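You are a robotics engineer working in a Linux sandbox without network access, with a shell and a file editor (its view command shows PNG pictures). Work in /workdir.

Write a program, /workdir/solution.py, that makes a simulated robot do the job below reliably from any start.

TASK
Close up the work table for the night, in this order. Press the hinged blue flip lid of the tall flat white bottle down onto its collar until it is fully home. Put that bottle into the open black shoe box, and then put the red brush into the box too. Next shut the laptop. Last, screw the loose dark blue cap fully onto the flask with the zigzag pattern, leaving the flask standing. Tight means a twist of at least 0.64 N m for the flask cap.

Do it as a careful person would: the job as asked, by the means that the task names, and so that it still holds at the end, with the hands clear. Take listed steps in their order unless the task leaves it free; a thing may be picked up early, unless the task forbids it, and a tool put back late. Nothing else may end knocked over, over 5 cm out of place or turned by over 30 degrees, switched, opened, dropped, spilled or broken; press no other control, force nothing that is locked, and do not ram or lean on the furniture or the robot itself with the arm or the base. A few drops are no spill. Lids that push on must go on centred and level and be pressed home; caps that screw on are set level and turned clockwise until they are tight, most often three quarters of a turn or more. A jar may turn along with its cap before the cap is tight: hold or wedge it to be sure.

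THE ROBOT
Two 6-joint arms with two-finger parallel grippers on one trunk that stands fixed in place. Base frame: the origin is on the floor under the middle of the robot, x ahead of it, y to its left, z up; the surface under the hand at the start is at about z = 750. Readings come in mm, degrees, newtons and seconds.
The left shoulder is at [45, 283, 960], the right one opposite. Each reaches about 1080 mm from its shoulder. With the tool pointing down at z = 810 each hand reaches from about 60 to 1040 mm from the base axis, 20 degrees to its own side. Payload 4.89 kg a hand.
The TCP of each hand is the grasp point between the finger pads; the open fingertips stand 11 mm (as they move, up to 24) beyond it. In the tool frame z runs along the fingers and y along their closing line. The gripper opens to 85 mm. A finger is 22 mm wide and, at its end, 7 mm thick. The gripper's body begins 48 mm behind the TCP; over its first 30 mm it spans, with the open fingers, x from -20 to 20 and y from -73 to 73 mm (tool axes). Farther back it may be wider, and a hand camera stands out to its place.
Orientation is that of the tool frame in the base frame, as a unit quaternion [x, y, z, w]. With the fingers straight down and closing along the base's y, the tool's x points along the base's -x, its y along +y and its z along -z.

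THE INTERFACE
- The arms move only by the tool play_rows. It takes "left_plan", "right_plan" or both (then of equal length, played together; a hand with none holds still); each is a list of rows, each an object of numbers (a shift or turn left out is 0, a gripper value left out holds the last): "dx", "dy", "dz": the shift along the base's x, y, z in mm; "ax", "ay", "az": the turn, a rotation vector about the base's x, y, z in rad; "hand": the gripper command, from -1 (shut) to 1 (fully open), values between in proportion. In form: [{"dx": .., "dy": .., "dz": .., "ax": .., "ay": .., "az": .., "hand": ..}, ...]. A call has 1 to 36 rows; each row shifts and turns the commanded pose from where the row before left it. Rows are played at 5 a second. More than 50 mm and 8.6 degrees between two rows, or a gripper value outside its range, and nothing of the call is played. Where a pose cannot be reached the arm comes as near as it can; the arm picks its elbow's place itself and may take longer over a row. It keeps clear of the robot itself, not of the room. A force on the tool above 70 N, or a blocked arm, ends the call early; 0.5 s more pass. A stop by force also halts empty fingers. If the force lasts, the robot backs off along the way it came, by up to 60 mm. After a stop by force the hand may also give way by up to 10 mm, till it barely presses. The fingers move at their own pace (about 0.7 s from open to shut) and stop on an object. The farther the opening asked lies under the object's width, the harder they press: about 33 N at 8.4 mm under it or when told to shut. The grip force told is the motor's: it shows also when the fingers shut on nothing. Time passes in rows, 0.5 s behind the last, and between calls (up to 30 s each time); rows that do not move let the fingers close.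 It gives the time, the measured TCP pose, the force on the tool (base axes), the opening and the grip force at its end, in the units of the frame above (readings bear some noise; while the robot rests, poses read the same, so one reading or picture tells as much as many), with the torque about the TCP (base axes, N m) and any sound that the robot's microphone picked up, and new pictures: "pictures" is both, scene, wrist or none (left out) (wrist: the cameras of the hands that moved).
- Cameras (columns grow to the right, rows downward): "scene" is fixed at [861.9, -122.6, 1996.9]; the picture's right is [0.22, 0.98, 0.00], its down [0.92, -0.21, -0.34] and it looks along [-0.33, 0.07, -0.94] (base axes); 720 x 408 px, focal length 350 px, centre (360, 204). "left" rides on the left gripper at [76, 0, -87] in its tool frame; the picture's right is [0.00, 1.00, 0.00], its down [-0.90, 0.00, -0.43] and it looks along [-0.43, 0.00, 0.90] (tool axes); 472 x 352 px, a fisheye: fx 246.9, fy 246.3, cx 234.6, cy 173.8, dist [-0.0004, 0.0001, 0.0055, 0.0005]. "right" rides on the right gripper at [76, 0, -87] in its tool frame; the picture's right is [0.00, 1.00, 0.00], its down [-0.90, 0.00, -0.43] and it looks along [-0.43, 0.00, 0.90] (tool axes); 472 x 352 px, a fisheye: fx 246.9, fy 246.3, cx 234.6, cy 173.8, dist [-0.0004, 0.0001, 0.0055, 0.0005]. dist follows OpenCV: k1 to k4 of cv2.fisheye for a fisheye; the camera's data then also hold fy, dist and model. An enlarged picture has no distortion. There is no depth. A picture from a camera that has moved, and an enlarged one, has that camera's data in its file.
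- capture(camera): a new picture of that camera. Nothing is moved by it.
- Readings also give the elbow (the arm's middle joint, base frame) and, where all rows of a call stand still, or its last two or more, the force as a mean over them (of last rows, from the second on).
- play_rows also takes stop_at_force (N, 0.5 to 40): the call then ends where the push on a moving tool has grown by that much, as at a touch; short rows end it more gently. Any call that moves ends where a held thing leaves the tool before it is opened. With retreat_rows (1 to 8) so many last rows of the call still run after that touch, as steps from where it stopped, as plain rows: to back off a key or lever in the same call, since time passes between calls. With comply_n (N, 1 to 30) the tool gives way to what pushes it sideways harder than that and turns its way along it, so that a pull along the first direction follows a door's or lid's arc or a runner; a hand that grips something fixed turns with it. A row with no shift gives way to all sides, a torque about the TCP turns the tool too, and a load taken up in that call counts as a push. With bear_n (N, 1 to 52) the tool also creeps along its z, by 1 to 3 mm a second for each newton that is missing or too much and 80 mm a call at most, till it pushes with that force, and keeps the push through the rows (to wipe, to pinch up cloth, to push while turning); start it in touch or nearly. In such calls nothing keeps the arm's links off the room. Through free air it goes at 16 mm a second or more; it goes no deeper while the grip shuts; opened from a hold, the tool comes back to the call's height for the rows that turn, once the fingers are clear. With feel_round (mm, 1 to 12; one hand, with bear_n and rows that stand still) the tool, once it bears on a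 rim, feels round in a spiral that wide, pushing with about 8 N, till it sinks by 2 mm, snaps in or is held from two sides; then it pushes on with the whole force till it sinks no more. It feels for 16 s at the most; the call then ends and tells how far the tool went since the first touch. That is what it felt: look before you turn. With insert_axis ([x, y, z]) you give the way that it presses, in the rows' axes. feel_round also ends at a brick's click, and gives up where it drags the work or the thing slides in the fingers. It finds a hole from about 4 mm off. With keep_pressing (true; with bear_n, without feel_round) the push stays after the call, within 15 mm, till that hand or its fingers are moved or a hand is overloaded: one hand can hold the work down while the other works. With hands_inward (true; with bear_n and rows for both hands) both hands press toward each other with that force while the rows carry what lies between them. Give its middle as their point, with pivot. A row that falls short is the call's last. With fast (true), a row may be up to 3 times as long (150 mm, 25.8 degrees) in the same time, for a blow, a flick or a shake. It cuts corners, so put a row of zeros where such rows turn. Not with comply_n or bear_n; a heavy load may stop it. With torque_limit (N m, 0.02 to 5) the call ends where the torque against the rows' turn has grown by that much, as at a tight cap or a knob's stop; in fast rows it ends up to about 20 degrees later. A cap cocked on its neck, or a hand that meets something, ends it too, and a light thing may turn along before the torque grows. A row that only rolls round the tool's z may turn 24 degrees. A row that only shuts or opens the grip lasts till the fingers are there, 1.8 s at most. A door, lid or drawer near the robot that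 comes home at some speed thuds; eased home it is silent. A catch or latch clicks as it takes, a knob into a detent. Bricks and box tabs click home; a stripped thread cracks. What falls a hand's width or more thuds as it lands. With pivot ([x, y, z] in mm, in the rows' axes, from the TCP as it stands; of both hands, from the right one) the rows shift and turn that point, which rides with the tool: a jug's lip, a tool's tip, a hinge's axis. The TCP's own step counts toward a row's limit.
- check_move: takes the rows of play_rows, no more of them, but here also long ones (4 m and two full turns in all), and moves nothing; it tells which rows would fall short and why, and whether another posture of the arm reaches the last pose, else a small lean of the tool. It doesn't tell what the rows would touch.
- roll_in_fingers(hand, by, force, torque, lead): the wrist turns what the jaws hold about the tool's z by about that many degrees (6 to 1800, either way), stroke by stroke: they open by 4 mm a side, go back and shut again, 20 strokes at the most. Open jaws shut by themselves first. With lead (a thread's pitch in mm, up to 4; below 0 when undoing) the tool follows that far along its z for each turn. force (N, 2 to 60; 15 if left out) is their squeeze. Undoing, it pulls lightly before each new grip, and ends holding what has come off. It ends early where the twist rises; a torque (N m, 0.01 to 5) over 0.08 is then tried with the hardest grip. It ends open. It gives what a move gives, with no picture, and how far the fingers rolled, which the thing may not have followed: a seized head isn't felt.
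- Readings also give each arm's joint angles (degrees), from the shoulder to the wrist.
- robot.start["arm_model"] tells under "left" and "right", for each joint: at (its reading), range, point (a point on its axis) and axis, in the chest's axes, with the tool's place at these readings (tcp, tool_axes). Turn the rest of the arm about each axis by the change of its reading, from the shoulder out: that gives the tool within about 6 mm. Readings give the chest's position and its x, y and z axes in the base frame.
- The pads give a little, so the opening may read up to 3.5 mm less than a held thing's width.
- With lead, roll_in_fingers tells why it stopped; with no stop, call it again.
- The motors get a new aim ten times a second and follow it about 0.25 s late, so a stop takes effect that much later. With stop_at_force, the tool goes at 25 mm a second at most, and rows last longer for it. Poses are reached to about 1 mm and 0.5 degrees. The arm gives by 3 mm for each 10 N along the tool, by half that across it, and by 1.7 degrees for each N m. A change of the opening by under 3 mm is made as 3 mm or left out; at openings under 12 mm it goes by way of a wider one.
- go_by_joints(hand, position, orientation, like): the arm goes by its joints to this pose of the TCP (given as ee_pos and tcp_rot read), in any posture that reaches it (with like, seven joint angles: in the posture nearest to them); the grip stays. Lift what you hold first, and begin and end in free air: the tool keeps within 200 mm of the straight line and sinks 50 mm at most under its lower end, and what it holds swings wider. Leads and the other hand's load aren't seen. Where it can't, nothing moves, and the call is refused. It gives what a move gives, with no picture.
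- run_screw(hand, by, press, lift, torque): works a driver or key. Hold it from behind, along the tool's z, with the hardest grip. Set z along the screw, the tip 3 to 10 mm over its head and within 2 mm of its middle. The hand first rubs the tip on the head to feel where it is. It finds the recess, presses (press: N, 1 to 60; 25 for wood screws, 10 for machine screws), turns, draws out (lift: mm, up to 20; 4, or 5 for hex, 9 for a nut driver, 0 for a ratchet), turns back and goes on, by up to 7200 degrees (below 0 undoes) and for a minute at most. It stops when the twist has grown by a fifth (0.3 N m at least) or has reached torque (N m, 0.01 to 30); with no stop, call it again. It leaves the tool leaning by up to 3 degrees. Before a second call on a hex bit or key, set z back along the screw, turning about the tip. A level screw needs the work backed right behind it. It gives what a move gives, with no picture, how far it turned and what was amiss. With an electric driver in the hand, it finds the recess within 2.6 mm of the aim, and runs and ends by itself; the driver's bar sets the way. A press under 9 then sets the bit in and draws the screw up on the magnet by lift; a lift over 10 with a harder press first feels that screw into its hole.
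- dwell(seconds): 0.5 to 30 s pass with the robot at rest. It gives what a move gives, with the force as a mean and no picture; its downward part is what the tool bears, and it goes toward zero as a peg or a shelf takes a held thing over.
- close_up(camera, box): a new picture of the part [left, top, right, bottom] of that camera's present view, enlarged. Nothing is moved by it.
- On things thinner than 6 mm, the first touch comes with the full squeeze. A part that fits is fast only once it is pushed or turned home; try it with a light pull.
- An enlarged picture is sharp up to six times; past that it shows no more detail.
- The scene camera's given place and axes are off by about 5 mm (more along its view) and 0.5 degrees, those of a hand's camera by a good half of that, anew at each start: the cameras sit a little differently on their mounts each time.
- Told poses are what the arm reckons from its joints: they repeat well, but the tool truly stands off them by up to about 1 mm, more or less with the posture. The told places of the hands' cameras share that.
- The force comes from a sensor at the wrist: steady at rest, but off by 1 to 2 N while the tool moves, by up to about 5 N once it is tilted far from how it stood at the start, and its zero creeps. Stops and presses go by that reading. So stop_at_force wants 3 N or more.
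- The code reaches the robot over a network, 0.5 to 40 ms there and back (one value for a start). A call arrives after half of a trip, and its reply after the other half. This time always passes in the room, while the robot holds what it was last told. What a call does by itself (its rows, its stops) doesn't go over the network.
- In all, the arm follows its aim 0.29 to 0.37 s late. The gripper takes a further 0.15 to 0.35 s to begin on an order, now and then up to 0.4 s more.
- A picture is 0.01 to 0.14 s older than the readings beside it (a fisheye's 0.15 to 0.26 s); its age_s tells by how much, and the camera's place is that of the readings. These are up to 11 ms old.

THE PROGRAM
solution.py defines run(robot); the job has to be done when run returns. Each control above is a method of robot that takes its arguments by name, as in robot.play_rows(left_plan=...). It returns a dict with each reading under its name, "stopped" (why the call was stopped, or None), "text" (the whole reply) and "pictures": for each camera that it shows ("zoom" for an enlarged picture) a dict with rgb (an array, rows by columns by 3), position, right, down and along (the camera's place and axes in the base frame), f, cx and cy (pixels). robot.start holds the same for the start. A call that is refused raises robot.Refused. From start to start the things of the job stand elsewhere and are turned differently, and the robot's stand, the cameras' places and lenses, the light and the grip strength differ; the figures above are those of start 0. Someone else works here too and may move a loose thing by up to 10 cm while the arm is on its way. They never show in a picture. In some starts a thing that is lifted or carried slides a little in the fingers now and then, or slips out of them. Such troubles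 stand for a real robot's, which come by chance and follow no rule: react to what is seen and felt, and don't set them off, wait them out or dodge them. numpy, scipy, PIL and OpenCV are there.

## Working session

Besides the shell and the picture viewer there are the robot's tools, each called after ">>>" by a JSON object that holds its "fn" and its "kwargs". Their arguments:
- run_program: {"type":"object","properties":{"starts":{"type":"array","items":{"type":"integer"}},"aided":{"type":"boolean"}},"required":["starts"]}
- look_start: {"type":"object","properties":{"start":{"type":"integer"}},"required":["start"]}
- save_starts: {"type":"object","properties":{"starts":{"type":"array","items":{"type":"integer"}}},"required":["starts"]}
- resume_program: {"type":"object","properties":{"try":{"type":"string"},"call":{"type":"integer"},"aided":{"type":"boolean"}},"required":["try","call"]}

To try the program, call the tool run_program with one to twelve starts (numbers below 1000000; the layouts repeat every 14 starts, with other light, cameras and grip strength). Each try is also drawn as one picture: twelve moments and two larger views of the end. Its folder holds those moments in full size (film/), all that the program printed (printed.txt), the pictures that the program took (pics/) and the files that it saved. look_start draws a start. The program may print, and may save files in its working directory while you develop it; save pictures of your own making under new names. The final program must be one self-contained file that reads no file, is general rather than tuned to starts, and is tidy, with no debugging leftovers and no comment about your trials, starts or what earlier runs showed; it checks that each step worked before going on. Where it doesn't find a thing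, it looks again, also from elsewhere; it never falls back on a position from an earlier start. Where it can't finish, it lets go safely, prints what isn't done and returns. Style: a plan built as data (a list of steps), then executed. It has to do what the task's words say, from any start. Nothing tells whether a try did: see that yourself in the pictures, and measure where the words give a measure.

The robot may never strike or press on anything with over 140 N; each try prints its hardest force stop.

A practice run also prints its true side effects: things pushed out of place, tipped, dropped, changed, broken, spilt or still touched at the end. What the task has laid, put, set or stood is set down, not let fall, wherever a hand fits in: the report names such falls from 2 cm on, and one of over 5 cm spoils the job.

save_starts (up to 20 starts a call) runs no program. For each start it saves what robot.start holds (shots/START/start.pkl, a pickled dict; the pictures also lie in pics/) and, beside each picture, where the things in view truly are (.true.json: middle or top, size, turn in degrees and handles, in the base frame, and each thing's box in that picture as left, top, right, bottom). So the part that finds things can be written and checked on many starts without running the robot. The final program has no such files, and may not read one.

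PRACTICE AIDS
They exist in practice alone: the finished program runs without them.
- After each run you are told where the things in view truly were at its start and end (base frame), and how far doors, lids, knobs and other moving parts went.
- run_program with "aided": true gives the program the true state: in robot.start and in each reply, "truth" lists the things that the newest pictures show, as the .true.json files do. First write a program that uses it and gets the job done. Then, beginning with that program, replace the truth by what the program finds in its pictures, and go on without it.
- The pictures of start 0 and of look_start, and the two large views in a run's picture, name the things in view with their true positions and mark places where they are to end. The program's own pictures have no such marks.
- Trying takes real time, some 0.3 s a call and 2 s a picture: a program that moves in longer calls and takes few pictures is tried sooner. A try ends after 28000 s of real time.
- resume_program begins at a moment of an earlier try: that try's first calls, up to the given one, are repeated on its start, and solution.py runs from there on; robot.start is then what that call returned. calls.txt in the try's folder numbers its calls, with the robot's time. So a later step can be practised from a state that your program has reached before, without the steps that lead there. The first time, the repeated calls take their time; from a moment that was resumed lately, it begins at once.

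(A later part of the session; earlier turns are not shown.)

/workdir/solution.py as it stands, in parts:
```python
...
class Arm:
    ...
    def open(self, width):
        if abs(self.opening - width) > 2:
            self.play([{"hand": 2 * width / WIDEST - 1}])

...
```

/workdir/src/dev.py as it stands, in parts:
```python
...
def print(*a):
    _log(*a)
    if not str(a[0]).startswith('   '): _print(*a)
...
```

>>> {"fn": "run_program", "kwargs": {"starts": [124,125,126,127,128,129,130,131,132,133,134,135]}}

```text
start 124: the program ran to its end; ended at 646 s after 351 calls; force stops 0; side effects: none; picture: runs/056_start124/film.png
truly, at the start (base frame, mm): cream cleaner flip lid middle [328.0, -4.0, 974.0], turned to 110.0 degrees (shut 0.0, open 150.0); cream cleaner middle [345.0, 21.0, 853.0], turned 146.0 degrees; shoe box middle [505.0, 381.0, 808.0], turned 146.0 degrees; red sole brush middle [676.0, 9.0, 770.0], turned 78.0 degrees; laptop lid middle [728.0, 268.0, 866.0], turned to 111.0 degrees (shut 0.0, open 111.0); zigzag-patterned flask middle [515.0, -148.0, 850.0], turned 91.0 degrees; foam cleaner pump middle [646.0, 77.0, 908.0], slid to -0.0 (shut 0.0, open 13.0); pump collar middle [650.0, 79.0, 823.0], turned -60.0 degrees; foam cleaner bottle middle [650.0, 79.0, 812.0], turned -60.0 degrees; steel bowl middle [687.0, -144.0, 798.0], turned 90.0 degrees
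truly, at the end (base frame, mm): cream cleaner flip lid middle [422.0, 437.0, 964.0], turned to -0.0 degrees (shut 0.0, open 150.0); cream cleaner middle [422.0, 437.0, 857.0], turned -123.0 degrees; shoe box middle [505.0, 381.0, 808.0], turned 146.0 degrees; red sole brush middle [546.0, 352.0, 774.0], turned -123.0 degrees; laptop lid middle [873.0, 228.0, 771.0], turned to -0.0 degrees (shut 0.0, open 111.0); zigzag-patterned flask middle [513.0, -148.0, 850.0], turned 90.0 degrees
truly, parts that move: cream cleaner flip lid turns from 0 (shut) to 150 (open) degrees: 110 at the start, -0 to 110 on the way, -0 at the end; laptop lid turns from 0 (shut) to 111 (open) degrees: 111 at the start, -0 to 111 on the way, -0 at the end; foam cleaner pump slides from 0 (shut) to 13 (open) mm: -0 at the start, -0 to -0 on the way, -0 at the end; tongue of the black right trainer turns from 0 (shut) to 50 (open) degrees: -0 at the start, -0 to -0 on the way, -0 at the end; tongue of the black left trainer turns from 0 (shut) to 50 (open) degrees: -0 at the start, -0 to -0 on the way, -0 at the end; laptop grave key slides from 0 (shut) to 2 (open) mm: -0 at the start, -0 to -0 on the way, -0 at the end; laptop one key slides from 0 (shut) to 2 (open) mm: -0 at the start, -0 to -0 on the way, -0 at the end; laptop two key slides from 0 (shut) to 2 (open) mm: -0 at the start, -0 to -0 on the way, -0 at the end
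1. find the things on the table
2. press the bottle's flip lid home
  the flip lid was pressed down to +0.5 mm from home
3. put the bottle into the box
4. put the brush into the box
  the brush is no longer where it was
5. shut the laptop
  the laptop's lid was pressed down to +1.8 mm from shut
6. screw the cap onto the flask
  the cap met a twist of 0.92 N m after 351 degrees
7. take the hands clear
Done.

start 125: the program ran to its end; ended at 705 s after 381 calls; force stops 0; side effects: none; picture: runs/056_start125/film.png
truly, at the start (base frame, mm): cream cleaner flip lid middle [512.0, 210.0, 974.0], turned to 110.0 degrees (shut 0.0, open 150.0); cream cleaner middle [508.0, 180.0, 853.0], turned -7.0 degrees; shoe box middle [472.0, 423.0, 808.0], turned 159.0 degrees; red sole brush middle [726.0, 9.0, 770.0], turned 78.0 degrees; laptop lid middle [778.0, 268.0, 866.0], turned to 111.0 degrees (shut 0.0, open 111.0); zigzag-patterned flask middle [497.0, -146.0, 850.0], turned -86.0 degrees; foam cleaner pump middle [696.0, 77.0, 908.0], slid to -0.0 (shut 0.0, open 13.0); pump collar middle [700.0, 79.0, 823.0], turned -60.0 degrees
truly, at the end (base frame, mm): cream cleaner flip lid middle [378.0, 460.0, 964.0], turned to -0.0 degrees (shut 0.0, open 150.0); cream cleaner middle [378.0, 460.0, 857.0], turned 70.0 degrees; shoe box middle [472.0, 423.0, 808.0], turned 159.0 degrees; red sole brush middle [507.0, 411.0, 774.0], turned -111.0 degrees; laptop lid middle [923.0, 228.0, 771.0], turned to -0.0 degrees (shut 0.0, open 111.0); zigzag-patterned flask middle [497.0, -146.0, 850.0], turned -90.0 degrees
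truly, parts that move: cream cleaner flip lid turns from 0 (shut) to 150 (open) degrees: 110 at the start, -0 to 110 on the way, -0 at the end; laptop lid turns from 0 (shut) to 111 (open) degrees: 111 at the start, -0 to 111 on the way, -0 at the end; foam cleaner pump slides from 0 (shut) to 13 (open) mm: -0 at the start, -0 to -0 on the way, -0 at the end; tongue of the black right trainer turns from 0 (shut) to 50 (open) degrees: -0 at the start, -0 to -0 on the way, -0 at the end; tongue of the black left trainer turns from 0 (shut) to 50 (open) degrees: -0 at the start, -0 to -0 on the way, -0 at the end; laptop esc key slides from 0 (shut) to 2 (open) mm: -0 at the start, -0 to -0 on the way, -0 at the end; laptop f one key slides from 0 (shut) to 2 (open) mm: -0 at the start, -0 to -0 on the way, -0 at the end; laptop f two key slides from 0 (shut) to 2 (open) mm: -0 at the start, -0 to -0 on the way, -0 at the end
1. find the things on the table
2. press the bottle's flip lid home
  the flip lid was pressed down to +0.3 mm from home
3. put the bottle into the box
4. put the brush into the box
  the brush is no longer where it was
5. shut the laptop
  the laptop's lid was pressed down to +2.7 mm from shut
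6. screw the cap onto the flask
  the cap met a twist of 0.92 N m after 354 degrees
7. take the hands clear
Done.

start 126: the program ran to its end; ended at 688 s after 362 calls; force stops 0; side effects: none; picture: runs/056_start126/film.png
truly, at the start (base frame, mm): cream cleaner flip lid middle [360.0, 52.0, 974.0], turned to 110.0 degrees (shut 0.0, open 150.0); cream cleaner middle [385.0, 35.0, 853.0], turned 56.0 degrees; shoe box middle [456.0, 375.0, 808.0], turned -173.0 degrees; red sole brush middle [726.0, 9.0, 770.0], turned 78.0 degrees; laptop lid middle [778.0, 268.0, 866.0], turned to 111.0 degrees (shut 0.0, open 111.0); zigzag-patterned flask middle [522.0, -465.0, 850.0], turned 49.0 degrees; foam cleaner pump middle [696.0, 77.0, 908.0], slid to -0.0 (shut 0.0, open 13.0); pump collar middle [700.0, 79.0, 823.0], turned -60.0 degrees
truly, at the end (base frame, mm): cream cleaner flip lid middle [357.0, 360.0, 964.0], turned to -0.0 degrees (shut 0.0, open 150.0); cream cleaner middle [357.0, 360.0, 857.0], turned -80.0 degrees; shoe box middle [456.0, 375.0, 808.0], turned -174.0 degrees; red sole brush middle [496.0, 379.0, 774.0], turned -83.0 degrees; laptop lid middle [923.0, 228.0, 771.0], turned to -0.0 degrees (shut 0.0, open 111.0); zigzag-patterned flask middle [521.0, -465.0, 850.0], turned 40.0 degrees; flask cap middle [521.0, -465.0, 962.0], turned -56.0 degrees
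truly, parts that move: cream cleaner flip lid turns from 0 (shut) to 150 (open) degrees: 110 at the start, -0 to 110 on the way, -0 at the end; laptop lid turns from 0 (shut) to 111 (open) degrees: 111 at the start, -0 to 111 on the way, -0 at the end; foam cleaner pump slides from 0 (shut) to 13 (open) mm: -0 at the start, -0 to -0 on the way, -0 at the end; laptop esc key slides from 0 (shut) to 2 (open) mm: -0 at the start, -0 to -0 on the way, -0 at the end; laptop f one key slides from 0 (shut) to 2 (open) mm: -0 at the start, -0 to -0 on the way, -0 at the end; laptop grave key slides from 0 (shut) to 2 (open) mm: -0 at the start, -0 to -0 on the way, -0 at the end; laptop f three key slides from 0 (shut) to 2 (open) mm: -0 at the start, -0 to -0 on the way, -0 at the end; laptop one key slides from 0 (shut) to 2 (open) mm: -0 at the start, -0 to -0 on the way, -0 at the end
1. find the things on the table
2. press the bottle's flip lid home
  the flip lid was pressed down to +0.7 mm from home
3. put the bottle into the box
4. put the brush into the box
5. shut the laptop
  the laptop's lid was pressed down to +3.0 mm from shut
6. screw the cap onto the flask
  the cap met a twist of 0.92 N m after 357 degrees
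7. take the hands clear
Done.

start 127: the program ran to its end; ended at 849 s after 427 calls; force stops 0; side effects: none; picture: runs/056_start127/film.png
truly, at the start (base frame, mm): cream cleaner flip lid middle [514.0, 150.0, 974.0], turned to 110.0 degrees (shut 0.0, open 150.0); cream cleaner middle [543.0, 141.0, 853.0], turned 74.0 degrees; shoe box middle [435.0, 434.0, 808.0], turned -165.0 degrees; red sole brush middle [676.0, 9.0, 770.0], turned 78.0 degrees; laptop lid middle [728.0, 268.0, 866.0], turned to 111.0 degrees (shut 0.0, open 111.0); zigzag-patterned flask middle [453.0, -151.0, 850.0], turned 52.0 degrees; foam cleaner pump middle [646.0, 77.0, 908.0], slid to -0.0 (shut 0.0, open 13.0); pump collar middle [650.0, 79.0, 823.0], turned -60.0 degrees; foam cleaner bottle middle [650.0, 79.0, 812.0], turned -60.0 degrees; steel bowl middle [687.0, -144.0, 798.0], turned 90.0 degrees
truly, at the end (base frame, mm): cream cleaner flip lid middle [534.0, 463.0, 964.0], turned to -0.0 degrees (shut 0.0, open 150.0); cream cleaner middle [534.0, 463.0, 857.0], turned -74.0 degrees; shoe box middle [435.0, 434.0, 808.0], turned -165.0 degrees; red sole brush middle [398.0, 424.0, 774.0], turned -75.0 degrees; laptop lid middle [873.0, 228.0, 771.0], turned to -0.0 degrees (shut 0.0, open 111.0); zigzag-patterned flask middle [452.0, -151.0, 850.0], turned 49.0 degrees
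truly, parts that move: cream cleaner flip lid turns from 0 (shut) to 150 (open) degrees: 110 at the start, -0 to 110 on the way, -0 at the end; laptop lid turns from 0 (shut) to 111 (open) degrees: 111 at the start, -0 to 111 on the way, -0 at the end; foam cleaner pump slides from 0 (shut) to 13 (open) mm: -0 at the start, -0 to -0 on the way, -0 at the end; tongue of the black right trainer turns from 0 (shut) to 50 (open) degrees: -0 at the start, -0 to -0 on the way, -0 at the end; tongue of the black left trainer turns from 0 (shut) to 50 (open) degrees: -0 at the start, -0 to -0 on the way, -0 at the end; laptop grave key slides from 0 (shut) to 2 (open) mm: -0 at the start, -0 to -0 on the way, -0 at the end; laptop one key slides from 0 (shut) to 2 (open) mm: -0 at the start, -0 to -0 on the way, -0 at the end; laptop two key slides from 0 (shut) to 2 (open) mm: -0 at the start, -0 to -0 on the way, -0 at the end
1. find the things on the table
2. press the bottle's flip lid home
  the flip lid was pressed down to +0.3 mm from home
3. put the bottle into the box
4. put the brush into the box
5. shut the laptop
  the laptop's lid was pressed down to +1.7 mm from shut
6. screw the cap onto the flask
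  the cap slipped out of the fingers
  the cap met a twist of 0.92 N m after 354 degrees
7. take the hands clear
Done.

start 128: the program ran to its end; ended at 629 s after 326 calls; force stops 0; side effects: none; picture: runs/056_start128/film.png
truly, at the start (base frame, mm): cream cleaner flip lid middle [496.0, -111.0, 974.0], turned to 110.0 degrees (shut 0.0, open 150.0); cream cleaner middle [488.0, -140.0, 853.0], turned -15.0 degrees; shoe box middle [509.0, 306.0, 808.0], turned -146.0 degrees; red sole brush middle [676.0, 9.0, 770.0], turned 78.0 degrees; laptop lid middle [728.0, 268.0, 866.0], turned to 111.0 degrees (shut 0.0, open 111.0); zigzag-patterned flask middle [412.0, -243.0, 850.0], turned -95.0 degrees; foam cleaner pump middle [646.0, 77.0, 908.0], slid to -0.0 (shut 0.0, open 13.0); pump collar middle [650.0, 79.0, 823.0], turned -60.0 degrees; foam cleaner bottle middle [650.0, 79.0, 812.0], turned -60.0 degrees
truly, at the end (base frame, mm): cream cleaner flip lid middle [426.0, 249.0, 964.0], turned to -0.0 degrees (shut 0.0, open 150.0); cream cleaner middle [426.0, 249.0, 857.0], turned -57.0 degrees; shoe box middle [509.0, 306.0, 808.0], turned -146.0 degrees; red sole brush middle [548.0, 331.0, 774.0], turned -56.0 degrees; laptop lid middle [873.0, 228.0, 771.0], turned to -0.0 degrees (shut 0.0, open 111.0); zigzag-patterned flask middle [413.0, -242.0, 850.0], turned -95.0 degrees
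truly, parts that move: cream cleaner flip lid turns from 0 (shut) to 150 (open) degrees: 110 at the start, -0 to 110 on the way, -0 at the end; laptop lid turns from 0 (shut) to 111 (open) degrees: 111 at the start, -0 to 111 on the way, -0 at the end; foam cleaner pump slides from 0 (shut) to 13 (open) mm: -0 at the start, -0 to -0 on the way, -0 at the end; laptop tab key slides from 0 (shut) to 2 (open) mm: -0 at the start, -0 to -0 on the way, -0 at the end; laptop caps key slides from 0 (shut) to 2 (open) mm: -0 at the start, -0 to -0 on the way, -0 at the end; laptop shift key slides from 0 (shut) to 2 (open) mm: -0 at the start, -0 to -0 on the way, -0 at the end; laptop grave key slides from 0 (shut) to 2 (open) mm: -0 at the start, -0 to -0 on the way, -0 at the end; laptop one key slides from 0 (shut) to 2 (open) mm: -0 at the start, -0 to -0 on the way, -0 at the end
1. find the things on the table
2. press the bottle's flip lid home
  the flip lid was pressed down to +0.4 mm from home
3. put the bottle into the box
4. put the brush into the box
5. shut the laptop
  the laptop's lid was pressed down to +1.8 mm from shut
6. screw the cap onto the flask
  the cap met a twist of 0.92 N m after 350 degrees
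7. take the hands clear
Done.

start 129: the program ran to its end; ended at 683 s after 355 calls; force stops 0; side effects: none; picture: runs/056_start129/film.png
truly, at the start (base frame, mm): cream cleaner flip lid middle [499.0, -155.0, 974.0], turned to 110.0 degrees (shut 0.0, open 150.0); cream cleaner middle [471.0, -168.0, 853.0], turned -66.0 degrees; shoe box middle [433.0, 177.0, 808.0], turned -104.0 degrees; red sole brush middle [676.0, 9.0, 770.0], turned 79.0 degrees; laptop lid middle [727.0, 268.0, 866.0], turned to 111.0 degrees (shut 0.0, open 111.0); zigzag-patterned flask middle [345.0, -115.0, 850.0], turned -172.0 degrees; foam cleaner pump middle [646.0, 77.0, 908.0], slid to -0.0 (shut 0.0, open 13.0); pump collar middle [650.0, 79.0, 823.0], turned -60.0 degrees; flask cap middle [450.0, -350.0, 761.0], turned 90.0 degrees
truly, at the end (base frame, mm): cream cleaner flip lid middle [409.0, 81.0, 964.0], turned to -0.0 degrees (shut 0.0, open 150.0); cream cleaner middle [409.0, 82.0, 857.0], turned -16.0 degrees; shoe box middle [433.0, 177.0, 808.0], turned -104.0 degrees; red sole brush middle [443.0, 218.0, 774.0], turned -14.0 degrees; laptop lid middle [873.0, 228.0, 771.0], turned to -0.0 degrees (shut 0.0, open 111.0); zigzag-patterned flask middle [344.0, -116.0, 850.0], turned -179.0 degrees
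truly, parts that move: cream cleaner flip lid turns from 0 (shut) to 150 (open) degrees: 110 at the start, -0 to 110 on the way, -0 at the end; laptop lid turns from 0 (shut) to 111 (open) degrees: 111 at the start, -0 to 111 on the way, -0 at the end; foam cleaner pump slides from 0 (shut) to 13 (open) mm: -0 at the start, -0 to -0 on the way, -0 at the end; laptop esc key slides from 0 (shut) to 2 (open) mm: -0 at the start, -0 to -0 on the way, -0 at the end; laptop f one key slides from 0 (shut) to 2 (open) mm: -0 at the start, -0 to -0 on the way, -0 at the end; laptop f two key slides from 0 (shut) to 2 (open) mm: -0 at the start, -0 to -0 on the way, -0 at the end; laptop grave key slides from 0 (shut) to 2 (open) mm: -0 at the start, -0 to -0 on the way, -0 at the end; laptop one key slides from 0 (shut) to 2 (open) mm: -0 at the start, -0 to -0 on the way, -0 at the end
1. find the things on the table
2. press the bottle's flip lid home
  the flip lid was pressed down to +0.0 mm from home
3. put the bottle into the box
4. put the brush into the box
5. shut the laptop
  the laptop's lid was pressed down to +2.5 mm from shut
6. screw the cap onto the flask
  the cap met a twist of 0.76 N m after 356 degrees
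7. take the hands clear
Done.

start 130: the program ran to its end; ended at 642 s after 345 calls; force stops 0; side effects: none; picture: runs/056_start130/film.png
truly, at the start (base frame, mm): cream cleaner flip lid middle [431.0, 110.0, 974.0], turned to 110.0 degrees (shut 0.0, open 150.0); cream cleaner middle [431.0, 79.0, 853.0], turned -1.0 degrees; shoe box middle [429.0, 289.0, 808.0], turned 103.0 degrees; red sole brush middle [676.0, 59.0, 770.0], turned 79.0 degrees; laptop lid middle [727.0, 318.0, 866.0], turned to 111.0 degrees (shut 0.0, open 111.0); zigzag-patterned flask middle [436.0, -89.0, 850.0], turned -26.0 degrees; foam cleaner pump middle [646.0, 127.0, 908.0], slid to -0.0 (shut 0.0, open 13.0); pump collar middle [650.0, 129.0, 823.0], turned -60.0 degrees
truly, at the end (base frame, mm): cream cleaner flip lid middle [407.0, 386.0, 964.0], turned to -0.0 degrees (shut 0.0, open 150.0); cream cleaner middle [407.0, 386.0, 857.0], turned 10.0 degrees; shoe box middle [429.0, 289.0, 808.0], turned 103.0 degrees; red sole brush middle [438.0, 247.0, 774.0], turned -168.0 degrees; laptop lid middle [873.0, 278.0, 771.0], turned to -0.0 degrees (shut 0.0, open 111.0); zigzag-patterned flask middle [436.0, -90.0, 850.0], turned -40.0 degrees
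truly, parts that move: cream cleaner flip lid turns from 0 (shut) to 150 (open) degrees: 110 at the start, -0 to 110 on the way, -0 at the end; laptop lid turns from 0 (shut) to 111 (open) degrees: 111 at the start, -0 to 111 on the way, -0 at the end; foam cleaner pump slides from 0 (shut) to 13 (open) mm: -0 at the start, -0 to -0 on the way, -0 at the end; tongue of the black right trainer turns from 0 (shut) to 50 (open) degrees: -0 at the start, -0 to -0 on the way, -0 at the end; tongue of the black left trainer turns from 0 (shut) to 50 (open) degrees: -0 at the start, -0 to -0 on the way, -0 at the end; laptop esc key slides from 0 (shut) to 2 (open) mm: -0 at the start, -0 to -0 on the way, -0 at the end; laptop f one key slides from 0 (shut) to 2 (open) mm: -0 at the start, -0 to -0 on the way, -0 at the end; laptop grave key slides from 0 (shut) to 2 (open) mm: -0 at the start, -0 to -0 on the way, -0 at the end
1. find the things on the table
2. press the bottle's flip lid home
  the flip lid was pressed down to -0.1 mm from home
3. put the bottle into the box
4. put the brush into the box
5. shut the laptop
  the laptop's lid was pressed down to +1.4 mm from shut
6. screw the cap onto the flask
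  the cap met a twist of 0.92 N m after 362 degrees
7. take the hands clear
Done.

start 131: the program ran to its end; ended at 637 s after 339 calls; force stops 0; side effects: none; picture: runs/056_start131/film.png
truly, at the start (base frame, mm): cream cleaner flip lid middle [389.0, -5.0, 974.0], turned to 110.0 degrees (shut 0.0, open 150.0); cream cleaner middle [415.0, 11.0, 853.0], turned 121.0 degrees; shoe box middle [397.0, 332.0, 808.0], turned -172.0 degrees; red sole brush middle [676.0, 9.0, 770.0], turned 78.0 degrees; laptop lid middle [728.0, 268.0, 866.0], turned to 111.0 degrees (shut 0.0, open 111.0); zigzag-patterned flask middle [376.0, -235.0, 850.0], turned -119.0 degrees; foam cleaner pump middle [646.0, 77.0, 908.0], slid to -0.0 (shut 0.0, open 13.0); pump collar middle [650.0, 79.0, 823.0], turned -60.0 degrees
truly, at the end (base frame, mm): cream cleaner flip lid middle [297.0, 318.0, 964.0], turned to -0.0 degrees (shut 0.0, open 150.0); cream cleaner middle [297.0, 318.0, 857.0], turned 99.0 degrees; shoe box middle [397.0, 332.0, 808.0], turned -172.0 degrees; red sole brush middle [436.0, 338.0, 774.0], turned -82.0 degrees; laptop lid middle [873.0, 228.0, 771.0], turned to -0.0 degrees (shut 0.0, open 111.0); zigzag-patterned flask middle [375.0, -234.0, 850.0], turned -120.0 degrees
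truly, parts that move: cream cleaner flip lid turns from 0 (shut) to 150 (open) degrees: 110 at the start, -0 to 110 on the way, -0 at the end; laptop lid turns from 0 (shut) to 111 (open) degrees: 111 at the start, -0 to 111 on the way, -0 at the end; foam cleaner pump slides from 0 (shut) to 13 (open) mm: -0 at the start, -0 to -0 on the way, -0 at the end; tongue of the black right trainer turns from 0 (shut) to 50 (open) degrees: -0 at the start, -0 to -0 on the way, -0 at the end; tongue of the black left trainer turns from 0 (shut) to 50 (open) degrees: -0 at the start, -0 to -0 on the way, -0 at the end; laptop esc key slides from 0 (shut) to 2 (open) mm: -0 at the start, -0 to -0 on the way, -0 at the end; laptop f one key slides from 0 (shut) to 2 (open) mm: -0 at the start, -0 to -0 on the way, -0 at the end; laptop f two key slides from 0 (shut) to 2 (open) mm: -0 at the start, -0 to -0 on the way, -0 at the end
1. find the things on the table
2. press the bottle's flip lid home
  the flip lid was pressed down to +0.4 mm from home
3. put the bottle into the box
4. put the brush into the box
5. shut the laptop
  the laptop's lid was pressed down to +2.3 mm from shut
6. screw the cap onto the flask
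  the cap met a twist of 0.92 N m after 350 degrees
7. take the hands clear
Done.

start 132: the program ran to its end; ended at 709 s after 349 calls; force stops 0; side effects: none; picture: runs/056_start132/film.png
truly, at the start (base frame, mm): cream cleaner flip lid middle [504.0, -11.0, 974.0], turned to 110.0 degrees (shut 0.0, open 150.0); cream cleaner middle [534.0, -11.0, 853.0], turned 90.0 degrees; shoe box middle [596.0, 355.0, 808.0], turned 90.0 degrees; red sole brush middle [676.0, -41.0, 770.0], turned 78.0 degrees; laptop lid middle [728.0, 218.0, 866.0], turned to 111.0 degrees (shut 0.0, open 111.0); zigzag-patterned flask middle [392.0, -107.0, 850.0], turned -31.0 degrees; foam cleaner pump middle [646.0, 27.0, 908.0], slid to -0.0 (shut 0.0, open 13.0); pump collar middle [650.0, 29.0, 823.0], turned -60.0 degrees; steel bowl middle [687.0, -194.0, 798.0], turned 90.0 degrees; flask cap middle [450.0, -400.0, 761.0], turned 90.0 degrees; foam cleaner bottle middle [650.0, 29.0, 812.0], turned -60.0 degrees; narrow detail brush middle [682.0, -377.0, 755.0], turned 107.0 degrees
truly, at the end (base frame, mm): cream cleaner flip lid middle [596.0, 456.0, 964.0], turned to -0.0 degrees (shut 0.0, open 150.0); cream cleaner middle [596.0, 456.0, 857.0], turned 180.0 degrees; shoe box middle [596.0, 355.0, 808.0], turned 90.0 degrees; red sole brush middle [596.0, 307.0, 774.0], turned 180.0 degrees; laptop lid middle [873.0, 178.0, 771.0], turned to -0.0 degrees (shut 0.0, open 111.0); zigzag-patterned flask middle [391.0, -107.0, 850.0], turned -34.0 degrees
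truly, parts that move: cream cleaner flip lid turns from 0 (shut) to 150 (open) degrees: 110 at the start, -0 to 110 on the way, -0 at the end; laptop lid turns from 0 (shut) to 111 (open) degrees: 111 at the start, -0 to 111 on the way, -0 at the end; foam cleaner pump slides from 0 (shut) to 13 (open) mm: -0 at the start, -0 to -0 on the way, -0 at the end; laptop shift key slides from 0 (shut) to 2 (open) mm: -0 at the start, -0 to -0 on the way, -0 at the end; laptop one key slides from 0 (shut) to 2 (open) mm: -0 at the start, -0 to -0 on the way, -0 at the end; laptop two key slides from 0 (shut) to 2 (open) mm: -0 at the start, -0 to -0 on the way, -0 at the end; laptop grave key slides from 0 (shut) to 2 (open) mm: -0 at the start, -0 to -0 on the way, -0 at the end; laptop three key slides from 0 (shut) to 2 (open) mm: -0 at the start, -0 to -0 on the way, -0 at the end
1. find the things on the table
2. press the bottle's flip lid home
  the flip lid was pressed down to +0.2 mm from home
3. put the bottle into the box
4. put the brush into the box
5. shut the laptop
  the laptop's lid was pressed down to +1.6 mm from shut
6. screw the cap onto the flask
  the cap met a twist of 0.92 N m after 353 degrees
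7. take the hands clear
Done.

start 133: the program ran to its end; ended at 618 s after 341 calls; force stops 0; side effects: none; picture: runs/056_start133/film.png
truly, at the start (base frame, mm): cream cleaner flip lid middle [309.0, 92.0, 974.0], turned to 110.0 degrees (shut 0.0, open 150.0); cream cleaner middle [339.0, 94.0, 853.0], turned 93.0 degrees; shoe box middle [398.0, 338.0, 808.0], turned -44.0 degrees; red sole brush middle [676.0, 9.0, 770.0], turned 78.0 degrees; laptop lid middle [728.0, 268.0, 866.0], turned to 111.0 degrees (shut 0.0, open 111.0); zigzag-patterned flask middle [470.0, -91.0, 850.0], turned -54.0 degrees; foam cleaner pump middle [646.0, 77.0, 908.0], slid to -0.0 (shut 0.0, open 13.0); pump collar middle [650.0, 79.0, 823.0], turned -60.0 degrees
truly, at the end (base frame, mm): cream cleaner flip lid middle [327.0, 409.0, 964.0], turned to -0.0 degrees (shut 0.0, open 150.0); cream cleaner middle [327.0, 409.0, 857.0], turned -134.0 degrees; shoe box middle [398.0, 338.0, 808.0], turned -44.0 degrees; red sole brush middle [425.0, 316.0, 774.0], turned 47.0 degrees; laptop lid middle [873.0, 228.0, 771.0], turned to -0.0 degrees (shut 0.0, open 111.0); zigzag-patterned flask middle [469.0, -90.0, 850.0], turned -63.0 degrees
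truly, parts that move: cream cleaner flip lid turns from 0 (shut) to 150 (open) degrees: 110 at the start, -0 to 110 on the way, -0 at the end; laptop lid turns from 0 (shut) to 111 (open) degrees: 111 at the start, -0 to 111 on the way, -0 at the end; foam cleaner pump slides from 0 (shut) to 13 (open) mm: -0 at the start, -0 to -0 on the way, -0 at the end; tongue of the black right trainer turns from 0 (shut) to 50 (open) degrees: -0 at the start, -0 to -0 on the way, -0 at the end; tongue of the black left trainer turns from 0 (shut) to 50 (open) degrees: -0 at the start, -0 to -0 on the way, -0 at the end; laptop esc key slides from 0 (shut) to 2 (open) mm: -0 at the start, -0 to -0 on the way, -0 at the end; laptop f one key slides from 0 (shut) to 2 (open) mm: -0 at the start, -0 to -0 on the way, -0 at the end; laptop f two key slides from 0 (shut) to 2 (open) mm: -0 at the start, -0 to -0 on the way, -0 at the end
1. find the things on the table
2. press the bottle's flip lid home
  the flip lid was pressed down to -0.7 mm from home
3. put the bottle into the box
4. put the brush into the box
5. shut the laptop
  the laptop's lid was pressed down to +1.2 mm from shut
6. screw the cap onto the flask
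  the cap met a twist of 0.76 N m after 359 degrees
7. take the hands clear
Done.

start 134: the program ran to its end; ended at 678 s after 352 calls; force stops 0; side effects: none; picture: runs/056_start134/film.png
truly, at the start (base frame, mm): cream cleaner flip lid middle [545.0, -30.0, 974.0], turned to 110.0 degrees (shut 0.0, open 150.0); cream cleaner middle [570.0, -13.0, 853.0], turned 123.0 degrees; shoe box middle [538.0, 328.0, 808.0], turned 130.0 degrees; red sole brush middle [726.0, 9.0, 770.0], turned 78.0 degrees; laptop lid middle [778.0, 268.0, 866.0], turned to 111.0 degrees (shut 0.0, open 111.0); zigzag-patterned flask middle [434.0, -146.0, 850.0], turned -143.0 degrees; foam cleaner pump middle [696.0, 77.0, 908.0], slid to -0.0 (shut 0.0, open 13.0); pump collar middle [700.0, 79.0, 823.0], turned -60.0 degrees; steel bowl middle [737.0, -144.0, 798.0], turned 90.0 degrees; flask cap middle [500.0, -350.0, 761.0], turned 90.0 degrees
truly, at the end (base frame, mm): cream cleaner flip lid middle [474.0, 406.0, 964.0], turned to -0.0 degrees (shut 0.0, open 150.0); cream cleaner middle [474.0, 406.0, 857.0], turned 41.0 degrees; shoe box middle [538.0, 328.0, 808.0], turned 130.0 degrees; red sole brush middle [570.0, 290.0, 774.0], turned -140.0 degrees; laptop lid middle [923.0, 228.0, 771.0], turned to -0.0 degrees (shut 0.0, open 111.0); zigzag-patterned flask middle [435.0, -145.0, 850.0], turned -142.0 degrees
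truly, parts that move: cream cleaner flip lid turns from 0 (shut) to 150 (open) degrees: 110 at the start, -0 to 110 on the way, -0 at the end; laptop lid turns from 0 (shut) to 111 (open) degrees: 111 at the start, -0 to 111 on the way, -0 at the end; foam cleaner pump slides from 0 (shut) to 13 (open) mm: -0 at the start, -0 to -0 on the way, -0 at the end; tongue of the black right trainer turns from 0 (shut) to 50 (open) degrees: -0 at the start, -0 to -0 on the way, -0 at the end; tongue of the black left trainer turns from 0 (shut) to 50 (open) degrees: -0 at the start, -0 to -0 on the way, -0 at the end; laptop esc key slides from 0 (shut) to 2 (open) mm: -0 at the start, -0 to -0 on the way, -0 at the end; laptop f one key slides from 0 (shut) to 2 (open) mm: -0 at the start, -0 to -0 on the way, -0 at the end; laptop f two key slides from 0 (shut) to 2 (open) mm: -0 at the start, -0 to -0 on the way, -0 at the end
1. find the things on the table
2. press the bottle's flip lid home
  the flip lid was pressed down to -0.2 mm from home
3. put the bottle into the box
4. put the brush into the box
  the fingers did not come down on the brush
5. shut the laptop
  the laptop's lid was pressed down to +1.4 mm from shut
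6. screw the cap onto the flask
  the cap met a twist of 0.92 N m after 352 degrees
7. take the hands clear
Done.

start 135: the program ran to its end; ended at 676 s after 361 calls; force stops 0; side effects: none; picture: runs/056_start135/film.png
truly, at the start (base frame, mm): cream cleaner flip lid middle [325.0, 116.0, 974.0], turned to 110.0 degrees (shut 0.0, open 150.0); cream cleaner middle [296.0, 125.0, 853.0], turned -107.0 degrees; shoe box middle [529.0, 395.0, 808.0], turned 167.0 degrees; red sole brush middle [676.0, 59.0, 770.0], turned 78.0 degrees; laptop lid middle [728.0, 318.0, 866.0], turned to 111.0 degrees (shut 0.0, open 111.0); zigzag-patterned flask middle [474.0, -95.0, 850.0], turned -126.0 degrees; foam cleaner pump middle [646.0, 127.0, 908.0], slid to -0.0 (shut 0.0, open 13.0); steel bowl middle [687.0, -94.0, 798.0], turned 90.0 degrees; pump collar middle [650.0, 129.0, 823.0], turned -60.0 degrees; flask cap middle [450.0, -300.0, 761.0], turned 90.0 degrees; narrow detail brush middle [682.0, -277.0, 755.0], turned 107.0 degrees; foam cleaner bottle middle [650.0, 129.0, 812.0], turned -60.0 degrees; stiff nylon shoe brush middle [675.0, -358.0, 768.0], turned 99.0 degrees
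truly, at the end (base frame, mm): cream cleaner flip lid middle [433.0, 416.0, 964.0], turned to -0.0 degrees (shut 0.0, open 150.0); cream cleaner middle [433.0, 416.0, 857.0], turned 77.0 degrees; shoe box middle [529.0, 395.0, 808.0], turned 167.0 degrees; red sole brush middle [570.0, 386.0, 774.0], turned -103.0 degrees; laptop lid middle [873.0, 278.0, 771.0], turned to -0.0 degrees (shut 0.0, open 111.0); zigzag-patterned flask middle [474.0, -96.0, 850.0], turned -130.0 degrees
truly, parts that move: cream cleaner flip lid turns from 0 (shut) to 150 (open) degrees: 110 at the start, -0 to 110 on the way, -0 at the end; laptop lid turns from 0 (shut) to 111 (open) degrees: 111 at the start, -0 to 111 on the way, -0 at the end; foam cleaner pump slides from 0 (shut) to 13 (open) mm: -0 at the start, -0 to -0 on the way, -0 at the end; tongue of the black right trainer turns from 0 (shut) to 50 (open) degrees: -0 at the start, -0 to -0 on the way, -0 at the end; tongue of the black left trainer turns from 0 (shut) to 50 (open) degrees: -0 at the start, -0 to -0 on the way, -0 at the end; laptop grave key slides from 0 (shut) to 2 (open) mm: -0 at the start, -0 to -0 on the way, -0 at the end; laptop one key slides from 0 (shut) to 2 (open) mm: -0 at the start, -0 to -0 on the way, -0 at the end; laptop tab key slides from 0 (shut) to 2 (open) mm: -0 at the start, -0 to -0 on the way, -0 at the end
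1. find the things on the table
2. press the bottle's flip lid home
  the flip lid was pressed down to +0.3 mm from home
3. put the bottle into the box
4. put the brush into the box
5. shut the laptop
  the laptop's lid was pressed down to +2.1 mm from shut
6. screw the cap onto the flask
  the cap met a twist of 0.92 N m after 353 degrees
7. take the hands clear
Done.
```

```bash
cd /workdir && cp solution.py tmp/v056.py && ls runs/056_start124 runs/056_start124/film && ls runs/056_start124/pics | tail -8 && python3 -c "
from PIL import Image
print(Image.open('runs/056_start124/film.png').size)"
```

```text
runs/056_start124:
calls.txt
film
film.png
pics
printed.txt
solution.py

runs/056_start124/film:
00_0s.png
01_27s.png
02_66s.png
03_96s.png
04_124s.png
05_164s.png
06_204s.png
07_257s.png
08_322s.png
09_432s.png
10_538s.png
11_646s.png
350_right.json
350_right.png
388_right.json
388_right.png
391_right.json
391_right.png
395_right.json
395_right.png
(1280, 1000)
```

View /workdir/runs/056_start134/film.png

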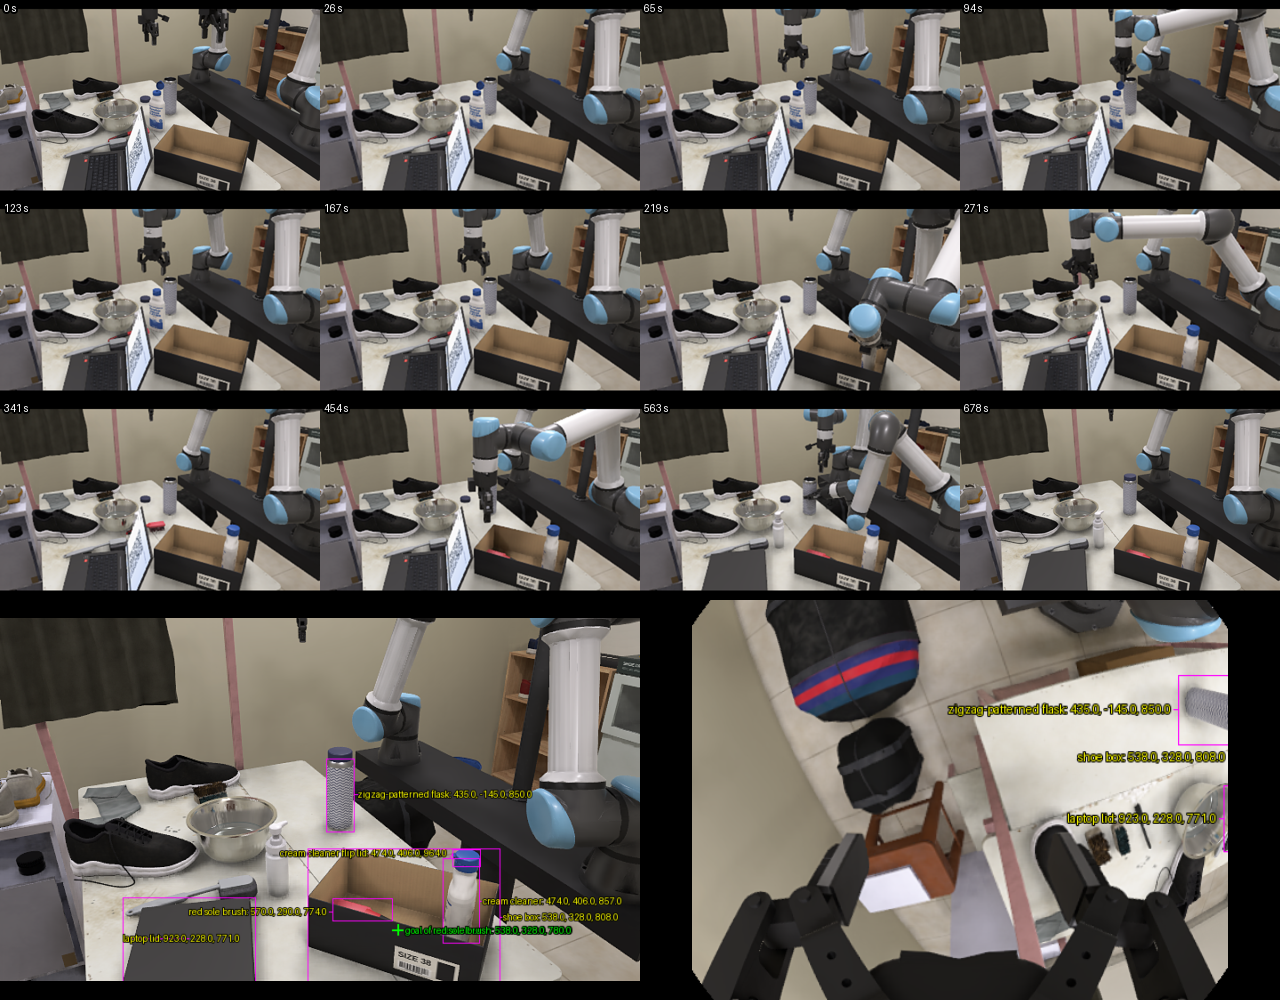

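```bash
cd /workdir && cat > tmp/ends.py <<'EOF'
import sys, glob
from PIL import Image, ImageDraw
runs = sorted(glob.glob(f'runs/{sys.argv[1]}_start*'), key=lambda r: int(r.split('start')[1]))
ims = []
for r in runs:
    im = Image.open(sorted(glob.glob(r + '/film/*.png'))[-1]).convert('RGB')
    im = im.resize((480, int(480 * im.size[1] / im.size[0])))
    ImageDraw.Draw(im).text((4, 4), r.split('_')[1], fill=(255, 255, 0))
    ims.append(im)
w, h = ims[0].size
out = Image.new('RGB', (w * 3, h * ((len(ims) + 2) // 3)))
for k, im in enumerate(ims):
    out.paste(im, (k % 3 * w, k // 3 * h))
out.save('tmp/ends.png')
print(out.size)
EOF
python3 tmp/ends.py 056
```

```text
(1440, 1200)
```

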